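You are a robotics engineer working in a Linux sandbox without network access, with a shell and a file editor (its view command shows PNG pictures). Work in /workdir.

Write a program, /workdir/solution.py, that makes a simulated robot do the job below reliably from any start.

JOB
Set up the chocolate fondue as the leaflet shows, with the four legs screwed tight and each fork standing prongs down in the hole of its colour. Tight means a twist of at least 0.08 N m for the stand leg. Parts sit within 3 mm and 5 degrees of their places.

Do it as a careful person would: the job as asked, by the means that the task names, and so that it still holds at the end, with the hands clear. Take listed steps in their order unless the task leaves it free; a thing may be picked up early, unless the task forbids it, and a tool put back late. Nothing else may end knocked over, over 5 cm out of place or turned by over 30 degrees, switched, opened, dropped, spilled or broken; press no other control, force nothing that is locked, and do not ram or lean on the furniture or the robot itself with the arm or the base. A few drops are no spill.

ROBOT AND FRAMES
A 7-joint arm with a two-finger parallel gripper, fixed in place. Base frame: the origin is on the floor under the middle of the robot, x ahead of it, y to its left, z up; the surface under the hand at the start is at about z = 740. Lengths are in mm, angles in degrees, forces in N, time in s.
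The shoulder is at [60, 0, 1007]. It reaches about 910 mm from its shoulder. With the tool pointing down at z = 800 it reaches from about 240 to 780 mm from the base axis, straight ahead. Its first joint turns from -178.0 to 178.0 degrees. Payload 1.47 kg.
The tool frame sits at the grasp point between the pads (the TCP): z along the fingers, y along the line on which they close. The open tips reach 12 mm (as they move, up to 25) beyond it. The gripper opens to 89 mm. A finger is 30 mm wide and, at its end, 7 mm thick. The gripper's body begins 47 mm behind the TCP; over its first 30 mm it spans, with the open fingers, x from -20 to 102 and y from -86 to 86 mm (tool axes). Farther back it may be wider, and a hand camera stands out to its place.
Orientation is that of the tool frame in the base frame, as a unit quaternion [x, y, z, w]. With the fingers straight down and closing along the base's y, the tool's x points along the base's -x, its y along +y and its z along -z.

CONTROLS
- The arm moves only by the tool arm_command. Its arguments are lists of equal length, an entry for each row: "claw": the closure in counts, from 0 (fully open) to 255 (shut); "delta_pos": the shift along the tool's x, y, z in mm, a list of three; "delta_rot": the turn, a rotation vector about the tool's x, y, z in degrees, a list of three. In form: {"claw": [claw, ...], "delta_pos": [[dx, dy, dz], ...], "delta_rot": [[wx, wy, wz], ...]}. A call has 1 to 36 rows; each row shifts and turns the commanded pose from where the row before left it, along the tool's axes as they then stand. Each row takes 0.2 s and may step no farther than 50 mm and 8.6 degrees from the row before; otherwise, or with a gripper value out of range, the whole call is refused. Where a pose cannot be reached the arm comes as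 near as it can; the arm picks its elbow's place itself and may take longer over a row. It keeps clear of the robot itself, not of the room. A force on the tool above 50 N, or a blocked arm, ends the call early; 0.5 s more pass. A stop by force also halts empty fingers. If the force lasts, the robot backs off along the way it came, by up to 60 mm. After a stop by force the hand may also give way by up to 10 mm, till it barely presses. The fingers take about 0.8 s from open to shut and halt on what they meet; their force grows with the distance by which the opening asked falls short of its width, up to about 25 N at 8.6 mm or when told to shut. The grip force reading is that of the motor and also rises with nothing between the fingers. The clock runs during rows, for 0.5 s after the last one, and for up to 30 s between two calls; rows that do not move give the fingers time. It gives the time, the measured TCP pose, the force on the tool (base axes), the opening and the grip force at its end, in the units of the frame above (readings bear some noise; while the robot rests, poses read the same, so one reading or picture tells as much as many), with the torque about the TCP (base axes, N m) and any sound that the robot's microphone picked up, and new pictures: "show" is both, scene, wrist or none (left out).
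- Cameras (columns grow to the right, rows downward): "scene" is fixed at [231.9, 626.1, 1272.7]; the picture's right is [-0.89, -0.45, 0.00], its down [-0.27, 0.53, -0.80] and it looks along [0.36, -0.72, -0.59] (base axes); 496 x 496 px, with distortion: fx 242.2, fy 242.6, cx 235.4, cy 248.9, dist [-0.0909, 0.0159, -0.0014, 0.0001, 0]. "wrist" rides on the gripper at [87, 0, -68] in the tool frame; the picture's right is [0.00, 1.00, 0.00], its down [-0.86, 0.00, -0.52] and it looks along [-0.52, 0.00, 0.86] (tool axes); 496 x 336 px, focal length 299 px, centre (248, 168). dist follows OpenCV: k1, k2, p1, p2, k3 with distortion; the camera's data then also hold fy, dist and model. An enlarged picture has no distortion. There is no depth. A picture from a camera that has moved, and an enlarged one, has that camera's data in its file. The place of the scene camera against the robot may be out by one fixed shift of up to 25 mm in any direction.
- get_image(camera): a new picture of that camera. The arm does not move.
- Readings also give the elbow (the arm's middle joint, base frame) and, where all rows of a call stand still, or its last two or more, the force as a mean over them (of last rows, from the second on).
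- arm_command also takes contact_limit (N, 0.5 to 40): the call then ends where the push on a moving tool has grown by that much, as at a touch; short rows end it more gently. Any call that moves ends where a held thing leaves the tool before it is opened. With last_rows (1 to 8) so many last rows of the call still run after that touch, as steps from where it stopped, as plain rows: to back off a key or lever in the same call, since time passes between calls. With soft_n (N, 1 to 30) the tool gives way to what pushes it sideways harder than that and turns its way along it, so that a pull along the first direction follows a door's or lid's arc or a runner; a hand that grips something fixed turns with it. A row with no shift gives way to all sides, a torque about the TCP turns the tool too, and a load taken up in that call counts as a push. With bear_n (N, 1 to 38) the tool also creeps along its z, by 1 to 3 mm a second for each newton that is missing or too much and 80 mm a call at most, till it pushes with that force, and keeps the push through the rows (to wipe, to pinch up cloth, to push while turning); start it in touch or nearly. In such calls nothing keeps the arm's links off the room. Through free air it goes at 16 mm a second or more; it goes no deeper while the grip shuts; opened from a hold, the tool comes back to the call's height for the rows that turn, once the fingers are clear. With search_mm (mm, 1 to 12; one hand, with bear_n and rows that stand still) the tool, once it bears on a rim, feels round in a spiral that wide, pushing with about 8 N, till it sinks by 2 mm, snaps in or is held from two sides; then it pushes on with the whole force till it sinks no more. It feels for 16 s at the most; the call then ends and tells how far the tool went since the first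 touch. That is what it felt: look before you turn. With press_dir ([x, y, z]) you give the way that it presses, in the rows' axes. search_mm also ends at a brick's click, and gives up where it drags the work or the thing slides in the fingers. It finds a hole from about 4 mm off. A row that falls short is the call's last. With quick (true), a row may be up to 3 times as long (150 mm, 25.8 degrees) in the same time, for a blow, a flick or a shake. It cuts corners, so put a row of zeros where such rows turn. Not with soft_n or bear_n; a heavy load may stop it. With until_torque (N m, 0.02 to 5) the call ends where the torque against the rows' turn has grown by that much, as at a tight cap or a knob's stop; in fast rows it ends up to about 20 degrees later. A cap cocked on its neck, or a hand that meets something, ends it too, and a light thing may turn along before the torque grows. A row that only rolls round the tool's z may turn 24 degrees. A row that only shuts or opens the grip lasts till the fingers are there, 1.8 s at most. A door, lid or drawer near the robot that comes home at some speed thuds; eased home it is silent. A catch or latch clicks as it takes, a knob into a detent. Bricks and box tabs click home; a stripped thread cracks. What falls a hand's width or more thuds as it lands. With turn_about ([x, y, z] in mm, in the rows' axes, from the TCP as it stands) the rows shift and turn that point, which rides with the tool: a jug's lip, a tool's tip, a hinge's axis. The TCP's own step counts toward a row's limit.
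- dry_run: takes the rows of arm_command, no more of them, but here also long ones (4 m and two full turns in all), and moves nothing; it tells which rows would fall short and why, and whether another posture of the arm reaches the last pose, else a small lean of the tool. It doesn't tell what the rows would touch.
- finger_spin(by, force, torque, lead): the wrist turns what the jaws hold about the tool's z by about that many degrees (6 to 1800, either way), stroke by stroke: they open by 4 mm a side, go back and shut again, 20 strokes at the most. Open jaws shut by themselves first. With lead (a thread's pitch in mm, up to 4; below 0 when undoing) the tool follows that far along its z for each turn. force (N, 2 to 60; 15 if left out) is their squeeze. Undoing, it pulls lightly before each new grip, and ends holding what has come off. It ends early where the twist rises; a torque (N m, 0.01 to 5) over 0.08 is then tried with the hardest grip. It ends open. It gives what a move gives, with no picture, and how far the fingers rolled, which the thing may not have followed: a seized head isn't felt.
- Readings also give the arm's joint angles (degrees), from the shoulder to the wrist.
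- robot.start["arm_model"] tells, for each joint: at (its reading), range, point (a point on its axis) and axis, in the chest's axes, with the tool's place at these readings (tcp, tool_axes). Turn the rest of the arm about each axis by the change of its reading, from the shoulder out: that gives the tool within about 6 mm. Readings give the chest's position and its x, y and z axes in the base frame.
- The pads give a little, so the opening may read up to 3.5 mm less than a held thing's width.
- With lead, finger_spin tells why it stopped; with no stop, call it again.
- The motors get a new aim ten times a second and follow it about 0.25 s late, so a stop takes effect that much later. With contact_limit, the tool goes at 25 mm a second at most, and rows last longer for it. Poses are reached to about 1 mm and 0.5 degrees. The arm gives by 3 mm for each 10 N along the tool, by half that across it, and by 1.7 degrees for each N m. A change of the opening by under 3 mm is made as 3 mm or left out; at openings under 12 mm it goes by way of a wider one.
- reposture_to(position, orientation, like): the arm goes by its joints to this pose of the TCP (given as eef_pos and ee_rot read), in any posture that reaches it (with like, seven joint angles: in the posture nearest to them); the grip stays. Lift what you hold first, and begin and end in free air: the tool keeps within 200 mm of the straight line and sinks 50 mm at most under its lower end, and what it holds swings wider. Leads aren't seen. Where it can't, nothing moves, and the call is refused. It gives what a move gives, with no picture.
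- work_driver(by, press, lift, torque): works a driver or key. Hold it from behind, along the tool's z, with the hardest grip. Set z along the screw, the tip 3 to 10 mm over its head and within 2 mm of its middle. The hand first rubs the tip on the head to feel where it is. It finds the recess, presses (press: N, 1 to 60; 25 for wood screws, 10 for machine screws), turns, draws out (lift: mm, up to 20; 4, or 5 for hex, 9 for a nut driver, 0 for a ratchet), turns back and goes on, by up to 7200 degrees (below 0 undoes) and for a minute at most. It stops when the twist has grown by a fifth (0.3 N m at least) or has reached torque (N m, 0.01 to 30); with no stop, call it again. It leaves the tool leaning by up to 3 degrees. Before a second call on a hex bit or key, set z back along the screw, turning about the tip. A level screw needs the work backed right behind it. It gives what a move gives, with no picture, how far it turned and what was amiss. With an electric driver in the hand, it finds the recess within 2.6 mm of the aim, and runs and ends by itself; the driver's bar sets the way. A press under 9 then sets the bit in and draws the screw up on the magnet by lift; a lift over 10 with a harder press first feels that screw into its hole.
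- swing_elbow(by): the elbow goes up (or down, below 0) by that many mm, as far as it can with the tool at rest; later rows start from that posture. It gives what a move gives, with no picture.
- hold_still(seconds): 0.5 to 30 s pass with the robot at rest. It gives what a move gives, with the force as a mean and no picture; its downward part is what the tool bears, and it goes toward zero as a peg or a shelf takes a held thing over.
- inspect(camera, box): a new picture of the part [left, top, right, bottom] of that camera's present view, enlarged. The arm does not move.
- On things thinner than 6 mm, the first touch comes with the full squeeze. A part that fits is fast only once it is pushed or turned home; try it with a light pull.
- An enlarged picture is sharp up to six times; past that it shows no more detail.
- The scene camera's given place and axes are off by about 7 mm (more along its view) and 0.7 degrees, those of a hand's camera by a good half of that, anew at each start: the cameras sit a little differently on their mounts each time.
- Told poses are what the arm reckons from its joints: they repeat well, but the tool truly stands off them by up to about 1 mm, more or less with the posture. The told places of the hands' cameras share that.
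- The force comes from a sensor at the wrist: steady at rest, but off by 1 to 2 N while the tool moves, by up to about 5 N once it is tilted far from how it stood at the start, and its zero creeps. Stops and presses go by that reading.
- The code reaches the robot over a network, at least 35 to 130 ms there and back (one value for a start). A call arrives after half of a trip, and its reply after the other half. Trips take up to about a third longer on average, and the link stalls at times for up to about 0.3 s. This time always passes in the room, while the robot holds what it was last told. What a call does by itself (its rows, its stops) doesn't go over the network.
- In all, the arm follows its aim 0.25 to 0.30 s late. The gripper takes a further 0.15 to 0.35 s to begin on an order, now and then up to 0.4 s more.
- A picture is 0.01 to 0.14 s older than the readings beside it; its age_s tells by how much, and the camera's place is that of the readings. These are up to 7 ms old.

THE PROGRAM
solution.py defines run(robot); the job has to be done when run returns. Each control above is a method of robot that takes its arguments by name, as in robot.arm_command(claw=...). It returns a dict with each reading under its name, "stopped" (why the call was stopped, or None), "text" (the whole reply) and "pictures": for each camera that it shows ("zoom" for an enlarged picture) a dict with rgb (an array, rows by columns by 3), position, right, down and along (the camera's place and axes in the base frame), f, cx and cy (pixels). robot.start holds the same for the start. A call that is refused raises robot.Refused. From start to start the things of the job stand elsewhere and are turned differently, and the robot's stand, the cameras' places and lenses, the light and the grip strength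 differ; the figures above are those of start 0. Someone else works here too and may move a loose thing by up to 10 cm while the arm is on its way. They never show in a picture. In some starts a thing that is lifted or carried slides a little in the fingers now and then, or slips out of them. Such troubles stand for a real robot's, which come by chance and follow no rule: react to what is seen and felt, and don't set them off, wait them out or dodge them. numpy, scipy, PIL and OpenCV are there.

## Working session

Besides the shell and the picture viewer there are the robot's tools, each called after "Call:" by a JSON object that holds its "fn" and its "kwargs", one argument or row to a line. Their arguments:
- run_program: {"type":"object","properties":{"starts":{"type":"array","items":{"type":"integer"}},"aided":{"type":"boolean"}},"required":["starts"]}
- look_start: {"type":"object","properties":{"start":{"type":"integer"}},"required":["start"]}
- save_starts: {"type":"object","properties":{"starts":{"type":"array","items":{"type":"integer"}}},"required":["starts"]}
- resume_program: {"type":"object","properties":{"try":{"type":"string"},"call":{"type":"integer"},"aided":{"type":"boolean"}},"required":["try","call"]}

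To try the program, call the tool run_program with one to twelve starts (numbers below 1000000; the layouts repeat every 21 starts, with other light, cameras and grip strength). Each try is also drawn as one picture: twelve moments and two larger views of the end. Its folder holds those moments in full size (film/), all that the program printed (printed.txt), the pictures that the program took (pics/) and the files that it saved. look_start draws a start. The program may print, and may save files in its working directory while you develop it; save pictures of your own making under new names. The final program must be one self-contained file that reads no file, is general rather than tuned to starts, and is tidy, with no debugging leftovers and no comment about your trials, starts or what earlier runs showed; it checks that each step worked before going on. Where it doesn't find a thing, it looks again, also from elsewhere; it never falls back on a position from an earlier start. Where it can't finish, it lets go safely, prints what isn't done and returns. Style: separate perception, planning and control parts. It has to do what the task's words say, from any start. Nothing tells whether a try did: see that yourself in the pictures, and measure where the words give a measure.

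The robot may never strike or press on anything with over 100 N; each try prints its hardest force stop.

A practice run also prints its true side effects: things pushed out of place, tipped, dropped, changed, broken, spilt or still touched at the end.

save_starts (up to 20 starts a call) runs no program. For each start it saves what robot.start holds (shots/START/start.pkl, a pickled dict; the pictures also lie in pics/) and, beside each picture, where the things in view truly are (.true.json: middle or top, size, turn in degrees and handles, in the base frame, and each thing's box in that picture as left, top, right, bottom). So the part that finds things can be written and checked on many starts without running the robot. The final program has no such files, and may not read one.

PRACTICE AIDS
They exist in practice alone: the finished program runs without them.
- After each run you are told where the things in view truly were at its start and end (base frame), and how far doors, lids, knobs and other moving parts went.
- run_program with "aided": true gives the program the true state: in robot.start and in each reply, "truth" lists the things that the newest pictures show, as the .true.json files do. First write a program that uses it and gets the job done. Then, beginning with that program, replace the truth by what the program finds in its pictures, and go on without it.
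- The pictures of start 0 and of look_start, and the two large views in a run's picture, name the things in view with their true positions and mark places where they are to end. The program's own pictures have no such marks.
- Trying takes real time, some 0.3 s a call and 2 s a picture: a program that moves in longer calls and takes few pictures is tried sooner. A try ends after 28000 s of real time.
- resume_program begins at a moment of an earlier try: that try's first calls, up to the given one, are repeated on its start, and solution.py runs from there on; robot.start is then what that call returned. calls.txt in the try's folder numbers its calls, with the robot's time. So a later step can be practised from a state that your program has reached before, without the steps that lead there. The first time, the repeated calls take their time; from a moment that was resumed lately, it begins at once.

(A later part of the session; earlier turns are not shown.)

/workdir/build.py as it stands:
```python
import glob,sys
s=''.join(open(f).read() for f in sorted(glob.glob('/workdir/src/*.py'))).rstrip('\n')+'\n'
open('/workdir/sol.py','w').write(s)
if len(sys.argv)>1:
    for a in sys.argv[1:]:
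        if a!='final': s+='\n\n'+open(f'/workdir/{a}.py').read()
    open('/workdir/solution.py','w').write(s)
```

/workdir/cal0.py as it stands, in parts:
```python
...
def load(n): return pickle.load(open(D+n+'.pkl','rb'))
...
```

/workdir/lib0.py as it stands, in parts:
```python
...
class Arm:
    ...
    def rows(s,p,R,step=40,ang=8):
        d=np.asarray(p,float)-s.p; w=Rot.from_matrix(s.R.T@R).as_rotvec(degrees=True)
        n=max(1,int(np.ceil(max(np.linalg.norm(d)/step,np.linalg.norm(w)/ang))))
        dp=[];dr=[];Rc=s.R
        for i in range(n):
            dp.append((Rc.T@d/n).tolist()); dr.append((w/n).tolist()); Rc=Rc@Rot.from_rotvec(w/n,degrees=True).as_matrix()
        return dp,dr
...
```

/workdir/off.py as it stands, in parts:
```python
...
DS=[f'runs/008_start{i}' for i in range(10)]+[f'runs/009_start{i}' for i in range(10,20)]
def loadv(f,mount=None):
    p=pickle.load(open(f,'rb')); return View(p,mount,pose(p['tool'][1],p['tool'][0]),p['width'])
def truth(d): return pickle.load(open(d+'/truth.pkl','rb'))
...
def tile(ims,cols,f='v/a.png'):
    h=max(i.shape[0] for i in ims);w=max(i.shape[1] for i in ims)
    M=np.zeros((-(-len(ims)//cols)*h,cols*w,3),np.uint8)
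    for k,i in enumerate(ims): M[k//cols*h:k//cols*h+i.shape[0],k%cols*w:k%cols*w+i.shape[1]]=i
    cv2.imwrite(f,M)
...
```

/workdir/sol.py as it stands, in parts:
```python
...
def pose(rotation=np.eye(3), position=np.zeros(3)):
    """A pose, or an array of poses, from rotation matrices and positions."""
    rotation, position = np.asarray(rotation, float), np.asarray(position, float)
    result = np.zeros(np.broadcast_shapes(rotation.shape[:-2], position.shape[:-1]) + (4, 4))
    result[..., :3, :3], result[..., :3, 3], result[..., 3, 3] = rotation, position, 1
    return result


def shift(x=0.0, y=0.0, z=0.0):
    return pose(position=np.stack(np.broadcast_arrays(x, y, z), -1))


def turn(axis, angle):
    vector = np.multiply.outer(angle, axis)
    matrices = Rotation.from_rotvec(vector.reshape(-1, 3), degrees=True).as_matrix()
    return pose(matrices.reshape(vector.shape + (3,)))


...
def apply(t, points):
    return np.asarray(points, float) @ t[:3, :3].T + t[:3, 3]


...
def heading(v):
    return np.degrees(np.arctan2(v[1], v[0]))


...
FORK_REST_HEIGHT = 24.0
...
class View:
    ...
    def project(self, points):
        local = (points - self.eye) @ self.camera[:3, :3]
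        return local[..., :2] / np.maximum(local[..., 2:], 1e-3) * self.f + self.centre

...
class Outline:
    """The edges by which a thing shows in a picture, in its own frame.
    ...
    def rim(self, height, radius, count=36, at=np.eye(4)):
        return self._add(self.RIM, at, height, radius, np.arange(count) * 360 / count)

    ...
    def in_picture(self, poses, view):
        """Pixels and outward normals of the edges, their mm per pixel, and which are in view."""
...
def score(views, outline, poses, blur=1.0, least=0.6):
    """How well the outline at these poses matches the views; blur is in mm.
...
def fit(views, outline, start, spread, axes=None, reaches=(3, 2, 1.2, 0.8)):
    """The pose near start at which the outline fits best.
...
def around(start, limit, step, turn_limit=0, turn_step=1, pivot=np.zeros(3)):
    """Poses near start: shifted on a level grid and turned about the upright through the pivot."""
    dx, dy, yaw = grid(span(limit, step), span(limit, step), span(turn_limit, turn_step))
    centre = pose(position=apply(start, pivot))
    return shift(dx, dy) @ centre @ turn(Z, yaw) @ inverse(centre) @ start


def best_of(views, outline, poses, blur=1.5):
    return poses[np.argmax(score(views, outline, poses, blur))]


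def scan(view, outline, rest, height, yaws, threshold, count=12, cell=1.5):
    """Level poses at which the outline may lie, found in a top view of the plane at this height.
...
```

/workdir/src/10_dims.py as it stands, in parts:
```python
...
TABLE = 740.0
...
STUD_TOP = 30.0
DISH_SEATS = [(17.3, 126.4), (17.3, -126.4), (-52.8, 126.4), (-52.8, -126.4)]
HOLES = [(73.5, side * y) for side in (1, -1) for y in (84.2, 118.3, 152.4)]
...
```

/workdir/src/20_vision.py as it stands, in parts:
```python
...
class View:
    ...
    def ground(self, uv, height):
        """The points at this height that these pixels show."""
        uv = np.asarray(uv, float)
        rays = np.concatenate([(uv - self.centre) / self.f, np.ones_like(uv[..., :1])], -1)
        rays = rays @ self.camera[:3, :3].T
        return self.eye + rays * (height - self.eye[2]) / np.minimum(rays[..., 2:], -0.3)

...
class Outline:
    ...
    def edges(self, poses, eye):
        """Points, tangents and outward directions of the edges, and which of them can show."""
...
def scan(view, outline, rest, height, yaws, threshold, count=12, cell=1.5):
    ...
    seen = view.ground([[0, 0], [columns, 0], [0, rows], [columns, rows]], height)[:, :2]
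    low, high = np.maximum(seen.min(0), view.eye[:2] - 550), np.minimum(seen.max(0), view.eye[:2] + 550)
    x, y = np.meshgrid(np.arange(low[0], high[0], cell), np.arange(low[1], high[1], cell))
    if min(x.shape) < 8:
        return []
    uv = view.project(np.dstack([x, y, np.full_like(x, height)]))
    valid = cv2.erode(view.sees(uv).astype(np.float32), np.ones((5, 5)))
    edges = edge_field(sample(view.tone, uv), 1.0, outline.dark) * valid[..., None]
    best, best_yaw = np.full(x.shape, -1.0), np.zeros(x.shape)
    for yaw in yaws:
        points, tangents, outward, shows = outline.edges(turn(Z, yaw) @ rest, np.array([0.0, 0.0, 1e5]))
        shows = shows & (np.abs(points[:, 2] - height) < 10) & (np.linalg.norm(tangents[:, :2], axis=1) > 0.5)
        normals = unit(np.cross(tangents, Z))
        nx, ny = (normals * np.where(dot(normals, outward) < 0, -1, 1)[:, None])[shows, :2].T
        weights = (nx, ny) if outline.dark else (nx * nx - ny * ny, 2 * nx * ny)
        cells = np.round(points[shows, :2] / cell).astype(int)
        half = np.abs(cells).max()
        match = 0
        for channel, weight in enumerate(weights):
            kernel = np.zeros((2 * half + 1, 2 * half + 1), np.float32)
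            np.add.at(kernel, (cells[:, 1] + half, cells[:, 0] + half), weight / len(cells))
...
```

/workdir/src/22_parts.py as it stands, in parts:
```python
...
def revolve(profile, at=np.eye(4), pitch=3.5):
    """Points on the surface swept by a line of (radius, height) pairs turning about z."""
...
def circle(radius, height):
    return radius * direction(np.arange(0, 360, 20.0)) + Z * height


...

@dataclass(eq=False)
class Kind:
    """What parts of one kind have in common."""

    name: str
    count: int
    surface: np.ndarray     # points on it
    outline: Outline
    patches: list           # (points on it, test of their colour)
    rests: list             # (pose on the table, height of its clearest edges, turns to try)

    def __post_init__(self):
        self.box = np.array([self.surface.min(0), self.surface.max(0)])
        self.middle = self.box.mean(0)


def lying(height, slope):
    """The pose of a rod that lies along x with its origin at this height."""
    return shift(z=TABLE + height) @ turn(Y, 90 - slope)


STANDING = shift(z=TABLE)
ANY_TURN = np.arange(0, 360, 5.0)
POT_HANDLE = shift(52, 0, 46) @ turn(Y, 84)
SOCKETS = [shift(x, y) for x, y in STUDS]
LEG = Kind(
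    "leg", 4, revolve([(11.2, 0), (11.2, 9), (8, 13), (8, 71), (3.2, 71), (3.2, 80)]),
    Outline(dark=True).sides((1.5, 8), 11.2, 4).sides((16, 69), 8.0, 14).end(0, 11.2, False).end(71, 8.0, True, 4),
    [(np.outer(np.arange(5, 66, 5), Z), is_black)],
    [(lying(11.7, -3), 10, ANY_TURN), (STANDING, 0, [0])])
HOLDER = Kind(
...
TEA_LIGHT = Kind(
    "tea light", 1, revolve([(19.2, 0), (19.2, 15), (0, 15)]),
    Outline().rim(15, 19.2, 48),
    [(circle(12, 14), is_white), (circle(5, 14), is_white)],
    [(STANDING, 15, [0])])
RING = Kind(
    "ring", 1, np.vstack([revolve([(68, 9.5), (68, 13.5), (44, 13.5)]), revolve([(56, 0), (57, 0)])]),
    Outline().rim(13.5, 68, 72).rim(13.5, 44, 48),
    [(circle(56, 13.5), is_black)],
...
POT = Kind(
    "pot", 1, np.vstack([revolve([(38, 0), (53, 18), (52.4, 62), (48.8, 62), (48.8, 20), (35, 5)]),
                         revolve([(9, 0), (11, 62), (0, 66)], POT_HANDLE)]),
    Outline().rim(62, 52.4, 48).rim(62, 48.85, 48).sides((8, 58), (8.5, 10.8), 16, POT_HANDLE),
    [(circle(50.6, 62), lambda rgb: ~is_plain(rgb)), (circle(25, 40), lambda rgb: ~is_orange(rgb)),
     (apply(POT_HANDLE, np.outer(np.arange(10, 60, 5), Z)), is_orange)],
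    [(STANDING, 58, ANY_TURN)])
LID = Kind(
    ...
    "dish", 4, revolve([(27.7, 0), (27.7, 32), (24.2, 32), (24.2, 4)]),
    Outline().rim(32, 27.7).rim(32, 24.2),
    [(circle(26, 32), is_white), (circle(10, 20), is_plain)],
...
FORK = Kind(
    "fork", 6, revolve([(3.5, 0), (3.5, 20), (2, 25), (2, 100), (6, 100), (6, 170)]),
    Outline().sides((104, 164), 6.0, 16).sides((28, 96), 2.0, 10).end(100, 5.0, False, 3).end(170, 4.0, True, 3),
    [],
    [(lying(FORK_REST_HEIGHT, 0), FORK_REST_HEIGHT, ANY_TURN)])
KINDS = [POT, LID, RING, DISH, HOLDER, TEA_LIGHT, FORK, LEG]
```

View /workdir/v/a.png

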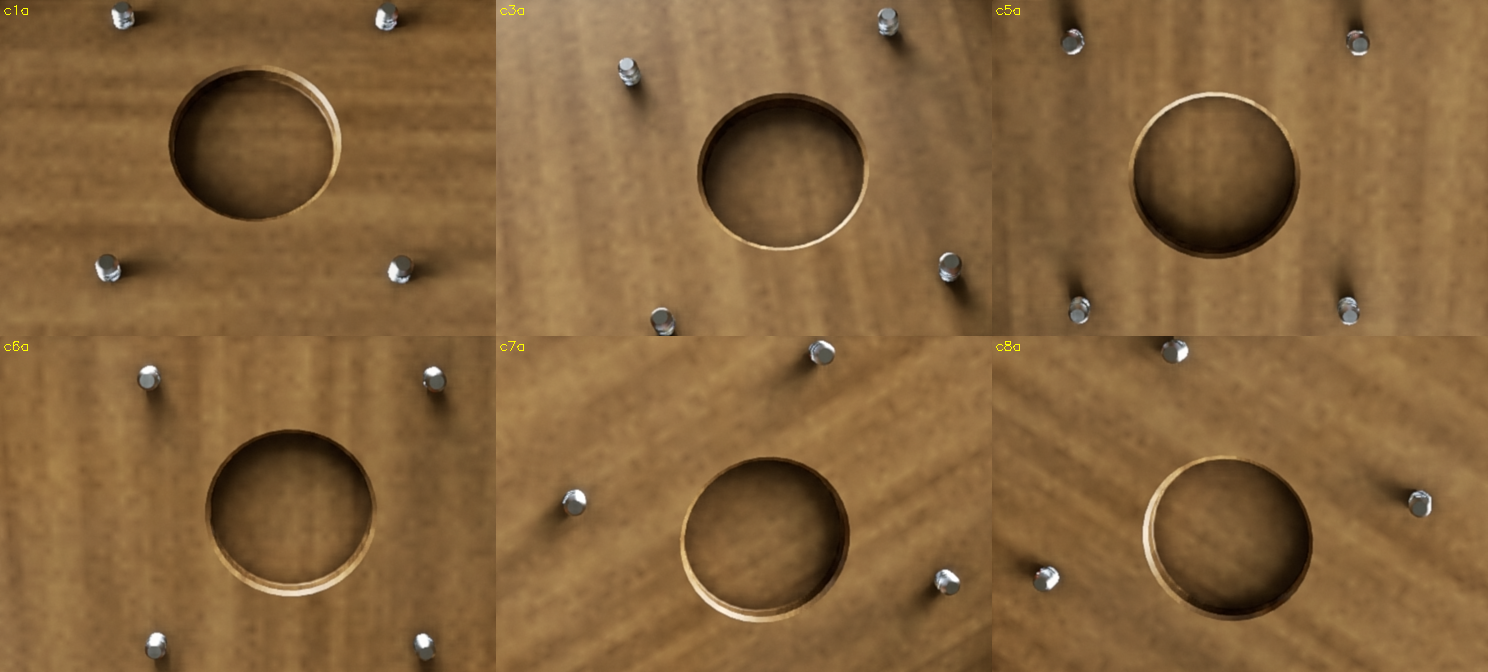

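```bash
cd /workdir
python3 - <<'EOF'
import re
p='/workdir/src/22_parts.py'; s=open(p).read()
s=s.replace('revolve([(19.2, 0), (19.2, 15), (0, 15)])','revolve([(19.2, 0), (19.2, 18), (0, 18)])').replace('Outline().rim(15, 19.2, 48)','Outline().rim(18, 19.2, 48)').replace('[(circle(12, 14), is_white), (circle(5, 14), is_white)],\n    [(STANDING, 15, [0])]','[(circle(12, 16), is_white), (circle(5, 16), is_white)],\n    [(STANDING, 18, [0])]')
s=s.replace('.rim(32, 27.7).rim(32, 24.2)','.rim(32, 27.75, 48).rim(32, 25.3, 24)').replace('.rim(13.5, 44, 48)','.rim(13, 43.6, 48)').replace('.rim(13.5, 68, 72)','.rim(13.5, 68.1, 72)')
s=s.replace('shift(52, 0, 46) @ turn(Y, 84)','shift(52, 0, 44) @ turn(Y, 85)').replace('(8.5, 10.8), 16','(9.0, 11.5), 16')
s+='''

def appearance(views, kind, at):
    """The share of the worst of a part's colour patches that looks as it should."""
    shares = [1.0]
    for points, test in kind.patches:
        colours = np.vstack([v.colours(apply(at, points)) for v in views])
        shares.append(test(colours).mean() if len(colours) else 0.0)
    return min(shares)


def showing(views, outline, at, least=0.6):
    """Those of the views that show most of the outline."""
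    return [v for v in views if outline.in_picture(at, v)[3].mean() >= least]


def likeness(views, kind, at, blur=0.8):
    """How sure it is, from 0 to 1, that the views show a part of this kind at this pose."""
    views = showing(views, kind.outline, at)
    if not views:
        return 0.0
    return score(views, kind.outline, at, blur) * min(1.0, appearance(views, kind, at) / 0.6)


def is_round(kind, at):
    return kind is not POT and at[2, 2] > 0.9


def settle(views, kind, start, limit=4.0):
    """The pose of a part that rests near start, shifted and turned on its support only."""
    turns = 0 if is_round(kind, start) else 1
    pivot = np.zeros(3) if start[2, 2] > 0.9 else kind.middle
    at = best_of(views, kind.outline, around(start, limit, 1.5, 4.5 * turns, 1.5, pivot), 1.5)
    at = best_of(views, kind.outline, around(at, 1.5, 0.5, 1.0 * turns, 0.5, pivot), 0.5)
    return fit(views, kind.outline, at, [1, 1, 0, 0, 0, turns], reaches=(1.2, 0.8))


def sightings(view, kind):
    """Poses at which this view may show a part of this kind resting on the table."""
    found = []
    for rest, height, yaws in kind.rests:
        for at in scan(view, kind.outline, rest, TABLE + height, yaws, 0.2, 4 + 2 * kind.count):
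            flipped = at @ shift(z=2 * kind.middle[2]) @ turn(X, 180)
            flipped = shift(*flipped[:2, 3]) @ turn(Z, heading(flipped[:3, 2])) @ rest
            for start in [at] if at[2, 2] > 0.9 else [at, flipped]:
                if appearance([view], kind, start) > 0.3 and likeness([view], kind, start, 2) > 0.15:
                    found.append(settle([view], kind, start))
    return found
'''
open(p,'w').write(s)
p='/workdir/src/10_dims.py'; s=open(p).read()
s=s.replace('[(17.3, 126.4), (17.3, -126.4), (-52.8, 126.4), (-52.8, -126.4)]','[(17.5, 126.7), (17.5, -126.7), (-52.5, 126.7), (-52.5, -126.7)]')
open(p,'w').write(s)
EOF
python3 build.py; cat > t5.py <<'EOF'
from off import *
import sys
cal=pickle.load(open('cal.pkl','rb'))
names={'pot':'fondue pot','lid':'fondue pot lid','ring':'pot ring','dish':'dipping dish','tea light holder':'tea light holder','tea light':'tea light','fork':'fondue fork','leg':'stand leg'}
res={}
for d in DS[int(sys.argv[1]):int(sys.argv[2])]:
    m,B=cal[d]; V=[loadv(f,m) for f in sorted(glob.glob(d+'/s?.pkl'))]; T=truth(d); t0=time.time(); line=d[-2:]
    res[d]={}
    for k in KINDS:
        c=[(likeness(V,k,a),a) for v in V for a in sightings(v,k)]
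        c.sort(key=lambda x:-x[0]); keep=[]
        for s,a in c:
            if all(np.linalg.norm((apply(a,k.middle)-apply(b,k.middle))[:2])>20 for _,b in keep): keep.append((s,a))
        res[d][k.name]=keep
        tt=[np.array(t['centre'][:2]) for t in T if t['name']==names[k.name]]
        tag=lambda a:'' if k is LEG or min([np.linalg.norm(apply(a,k.middle)[:2]-t) for t in tt]+[99])<5 else 'x'
        line+=' |'+k.name[-4:]+' '+' '.join('%d%s'%(100*s,tag(a)) for s,a in keep[:k.count+1])
    print(line,'%.0fs'%(time.time()-t0),flush=True)
pickle.dump(res,open(f'found{sys.argv[1]}.pkl','wb'))
EOF
(OMP_NUM_THREADS=1 python3 t5.py 0 10 > v/o1.txt & OMP_NUM_THREADS=1 python3 t5.py 10 20 > v/o2.txt; wait); cat v/o1.txt v/o2.txt
```

```text
Traceback (most recent call last):
  File "/workdir/t5.py", line 10, in <module>
    c=[(likeness(V,k,a),a) for v in V for a in sightings(v,k)]
                                               ~~~~~~~~~^^^^^
  File "/workdir/sol.py", line 611, in sightings
    for at in scan(view, kind.outline, rest, TABLE + height, yaws, 0.2, 4 + 2 * kind.count):
              ~~~~^^^^^^^^^^^^^^^^^^^^^^^^^^^^^^^^^^^^^^^^^^^^^^^^^^^^^^^^^^^^^^^^^^^^^^^^^
  File "/workdir/sol.py", line 448, in scan
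    half = np.abs(cells).max()
ValueError: zero-size array to reduction operation maximum which has no identity
Traceback (most recent call last):
  File "/workdir/t5.py", line 10, in <module>
    c=[(likeness(V,k,a),a) for v in V for a in sightings(v,k)]
                                               ~~~~~~~~~^^^^^
  File "/workdir/sol.py", line 611, in sightings
    for at in scan(view, kind.outline, rest, TABLE + height, yaws, 0.2, 4 + 2 * kind.count):
              ~~~~^^^^^^^^^^^^^^^^^^^^^^^^^^^^^^^^^^^^^^^^^^^^^^^^^^^^^^^^^^^^^^^^^^^^^^^^^
  File "/workdir/sol.py", line 448, in scan
    half = np.abs(cells).max()
ValueError: zero-size array to reduction operation maximum which has no identity
```

```bash
cd /workdir; python3 - <<'EOF'
p='/workdir/src/20_vision.py'; s=open(p).read()
s=s.replace('''        shows = shows & (np.abs(points[:, 2] - height) < 10) & (np.linalg.norm(tangents[:, :2], axis=1) > 0.5)
''','''        shows = (np.abs(points[:, 2] - height) < 10) & (np.linalg.norm(tangents[:, :2], axis=1) > 0.5)
''').replace('''points, tangents, outward, shows = outline.edges(turn(Z, yaw) @ rest, np.array([0.0, 0.0, 1e5]))''','''points, tangents, outward, _ = outline.edges(turn(Z, yaw) @ rest, eye)''').replace('''    best, best_yaw = np.full''','''    eye = view.eye - view.ground(view.centre, height) + 1e5 * Z
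    best, best_yaw = np.full''')
open(p,'w').write(s)
EOF
grep -n "eye" src/20_vision.py | tail -5
```

```text
146:        points, tangents, outward, shows = self.edges(poses, view.eye)
216:            points = outline.edges(place(expand(scaled), view), view.eye)[0]
257:    low, high = np.maximum(seen.min(0), view.eye[:2] - 550), np.minimum(seen.max(0), view.eye[:2] + 550)
264:    eye = view.eye - view.ground(view.centre, height) + 1e5 * Z
267:        points, tangents, outward, _ = outline.edges(turn(Z, yaw) @ rest, eye)
```

```bash
cd /workdir; python3 - <<'EOF'
p='/workdir/src/20_vision.py'; s=open(p).read()
s=s.replace('''    eye = view.eye - view.ground(view.centre, height) + 1e5 * Z
''','').replace('outline.edges(turn(Z, yaw) @ rest, eye)','outline.edges(turn(Z, yaw) @ rest, 1e5 * Z)')
open(p,'w').write(s)
p='/workdir/src/22_parts.py'; s=open(p).read()
s=s.replace('''@dataclass(eq=False)
class Kind:''','''@dataclass
class Rest:
    """A way in which a part can rest, and how to scan for it."""

    pose: np.ndarray
    height: float           # of its clearest edges
    yaws: tuple = (0,)
    cue: Outline = None     # what to scan for, if not the part's outline


@dataclass(eq=False)
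class Kind:''').replace("    rests: list             # (pose on the table, height of its clearest edges, turns to try)","    rests: list")
s=s.replace("[(lying(11.7, -3), 10, ANY_TURN), (STANDING, 0, [0])]","[Rest(lying(11.7, -3), 10, ANY_TURN), Rest(STANDING, 5, cue=Outline(dark=True).rim(5, 11.5))]")
import re
s=re.sub(r"\[\(STANDING, ([\d.]+), \[0\]\)\]",r"[Rest(STANDING, \1)]",s)
s=s.replace("[(STANDING, 58, ANY_TURN)]","[Rest(STANDING, 56, ANY_TURN)]").replace("[(lying(FORK_REST_HEIGHT, 0), FORK","[Rest(lying(FORK_REST_HEIGHT, 0), FORK")
s=s.replace('''    for rest, height, yaws in kind.rests:
        for at in scan(view, kind.outline, rest, TABLE + height, yaws, 0.2, 4 + 2 * kind.count):
            flipped = at @ shift(z=2 * kind.middle[2]) @ turn(X, 180)
            flipped = shift(*flipped[:2, 3]) @ turn(Z, heading(flipped[:3, 2])) @ rest
            for start in [at] if at[2, 2] > 0.9 else [at, flipped]:
''','''    for rest in kind.rests:
        for at in scan(view, rest.cue or kind.outline, rest.pose, TABLE + rest.height, rest.yaws, 0.2, 8 + 2 * kind.count):
            ends = around(at, 0, 1, 180, 180, kind.outline.rows[:, :3].mean(0))[:2]
            for start in [at] if at[2, 2] > 0.9 else ends:
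''')
open(p,'w').write(s)
EOF
python3 build.py; (OMP_NUM_THREADS=1 python3 t5.py 0 10 > v/o1.txt & OMP_NUM_THREADS=1 python3 t5.py 10 20 > v/o2.txt; wait); cat v/o1.txt v/o2.txt
```

```text
t0 |pot 86 28x |lid 57 33x |ring 56 40x |dish 90 87 76 27x 21x |lder 75 64x |ight 75 23x |fork 81x 75 75x 74x 74x 73x 73x |leg 75 74 69 65 61 22s
t1 |pot 92 |lid 72 |ring 73 30x |dish 92 90 87 84 46x |lder 86 59x |ight 97 54x |fork 83 83 80 77x 76x 76x 76x |leg 79 79 78 72 68 31s
t2 |pot 84 |lid  |ring 72 37x |dish 88 84 80 50x 28x |lder 74 57x |ight 97 41x |fork 84 83 82 81 75x 75x 74x |leg 81 80 78 69 64 21s
t3 |pot 91 |lid 83 |ring 73 38x |dish 86 85 81 44x 34x |lder 83 55x |ight 98 44x |fork 82 82 81 80 80 77x 75x |leg 82 72 71 68 67 22s
t4 |pot 92 3x |lid 85 25x |ring 71 34x |dish 91 91 88x 84 27x |lder 86 57x |ight 94 58x |fork 83 83 82 79x 79 76x 76x |leg 72 71 70 70 65 32s
t5 |pot 91 17x |lid 84 |ring 58 32x |dish 90 89 86 84 25x |lder 83 62x |ight 98 33x |fork 86 85 83 82 80x 77 77 |leg 71 69 66 64 63 32s
t6 |pot 94 |lid 73 26x |ring 78 39x |dish 91 91 86 80 32x |lder 81 60x |ight 44x 31x |fork 86 84 84 83 81x 79x 78x |leg 89 72 68 66 65 31s
t7 |pot 89 |lid 76 |ring 68 35x |dish 90 89 87 61 28x |lder 82 62x |ight 98 32x |fork 84 84 84 83 82 81 73x |leg 80 70 66 65 63 22s
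t8 |pot 92 22x |lid 83 12x |ring 72 37x |dish 92 91 88 86 26x |lder 87 65x |ight 98 29x |fork 84 84 83 80 77 76x 75 |leg 78 65 63 62 61 32s
t9 |pot 94 |lid 78 |ring 70 42x |dish 93 91 90 90 26x |lder 86 60x |ight 98 34x |fork 86 85 84 84 84 80 77x |leg 73 69 68 68 63 33s
10 |pot 93 |lid 86 |ring 73 38x |dish 92 89 87 86 27x |lder 82 60x |ight 95 11x |fork 85 84 84 83 83x 76x 75x |leg 79 70 70 65 64 33s
11 |pot 90 17x |lid 84 |ring 76 39x |dish 89 86 85 83 39x |lder 81 58x |ight 98 33x |fork 87 86 83 83 78 74x 74 |leg 86 77 70 69 67 32s
12 |pot 90 15x |lid 74 14x |ring 63 39x |dish 88 88 84 26x 25x |lder 80 63x |ight 98 32x |fork 84 83 82 80 78x 76 74x |leg 74 74 70 67 66 21s
13 |pot 92 6x |lid 86 7x |ring 65 37x |dish 92 87 86 25x 21x |lder 85 63x |ight 97 31x |fork 86 83 83 80 79x 78 75x |leg 81 76 75 75 64 23s
14 |pot 91 15x |lid 82 25x |ring 69 36x |dish 89 88 87 86 27x |lder 86 62x |ight 97 29x |fork 86 86 85 84 78x 77 77x |leg 74 74 69 68 63 30s
15 |pot 90 |lid 84 13x |ring 72 21x |dish 89 88 83 83 42x |lder 83 53x |ight 97 52x |fork 77 76 76 75x 73x 72x 72x |leg 86 84 81 68 65 22s
16 |pot  |lid 53 |ring 71 29x |dish 88 84 83 82 52x |lder 86 58x |ight 97 63x |fork 83 81 81 81 79 77x 77x |leg 73 72 70 67 66 31s
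17 |pot 93 12x |lid 83 |ring 75 39x |dish 91 89 88 29x 25x |lder 87 58x |ight 31x 24x |fork 83 82 81 81 80x 78 77x |leg 78 72 69 68 64 22s
18 |pot 89 12x |lid 66 |ring 69 34x |dish 89 89 83 26x 22x |lder 60x 51x |ight 98 41x |fork 86 85 85 79x 76x 75x 74x |leg 88 79 68 64 62 22s
19 |pot 92 25x |lid 83 |ring 75 31x |dish 93 88 85 80 28x |lder 85 59x |ight 97 42x |fork 86 84 83 81 81x 77x 74x |leg 85 77 71 69 65 31s
```

```bash
cd /workdir; cat > t6.py <<'EOF'
from off import *
import sys
cal=pickle.load(open('cal.pkl','rb')); res={**pickle.load(open('found0.pkl','rb')),**pickle.load(open('found10.pkl','rb'))}
k={x.name:x for x in KINDS}[sys.argv[1]]; ims=[]; N=int(sys.argv[4])
for d in DS[int(sys.argv[2]):int(sys.argv[3])]:
    m,B=cal[d]; V=[loadv(f,m) for f in sorted(glob.glob(d+'/s?.pkl'))]
    for s,a in (res[d][k.name]+[(0,B)]*N)[:N]:
        v=min(showing(V,k.outline,a) or V,key=lambda v:np.linalg.norm(v.project(apply(a,k.middle))-v.centre))
        w=90 if k is LEG else 150
        im=(255*(v.rgb/255)**0.6).astype(np.uint8)[:,:,::-1]; c=v.project(apply(a,k.middle)); sc=150/w
        im=cv2.warpAffine(im,np.array([[sc,0,75-sc*c[0]],[0,sc,75-sc*c[1]]]),(150,150),flags=cv2.INTER_CUBIC)
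        for p,col in ((0,(0,255,0)),(k.box[1,2],(0,0,255))): cv2.circle(im,tuple(((v.project(apply(a,Z*p))-c)*sc+75).astype(int)),2,col,-1)
        cv2.putText(im,'%s %d'%(d[-2:],100*s),(2,12),0,0.45,(0,255,255)); ims.append(im)
tile(ims,N*(2 if N<8 else 1))
EOF
python3 t6.py leg 0 20 6
```

```text
(no output)
```

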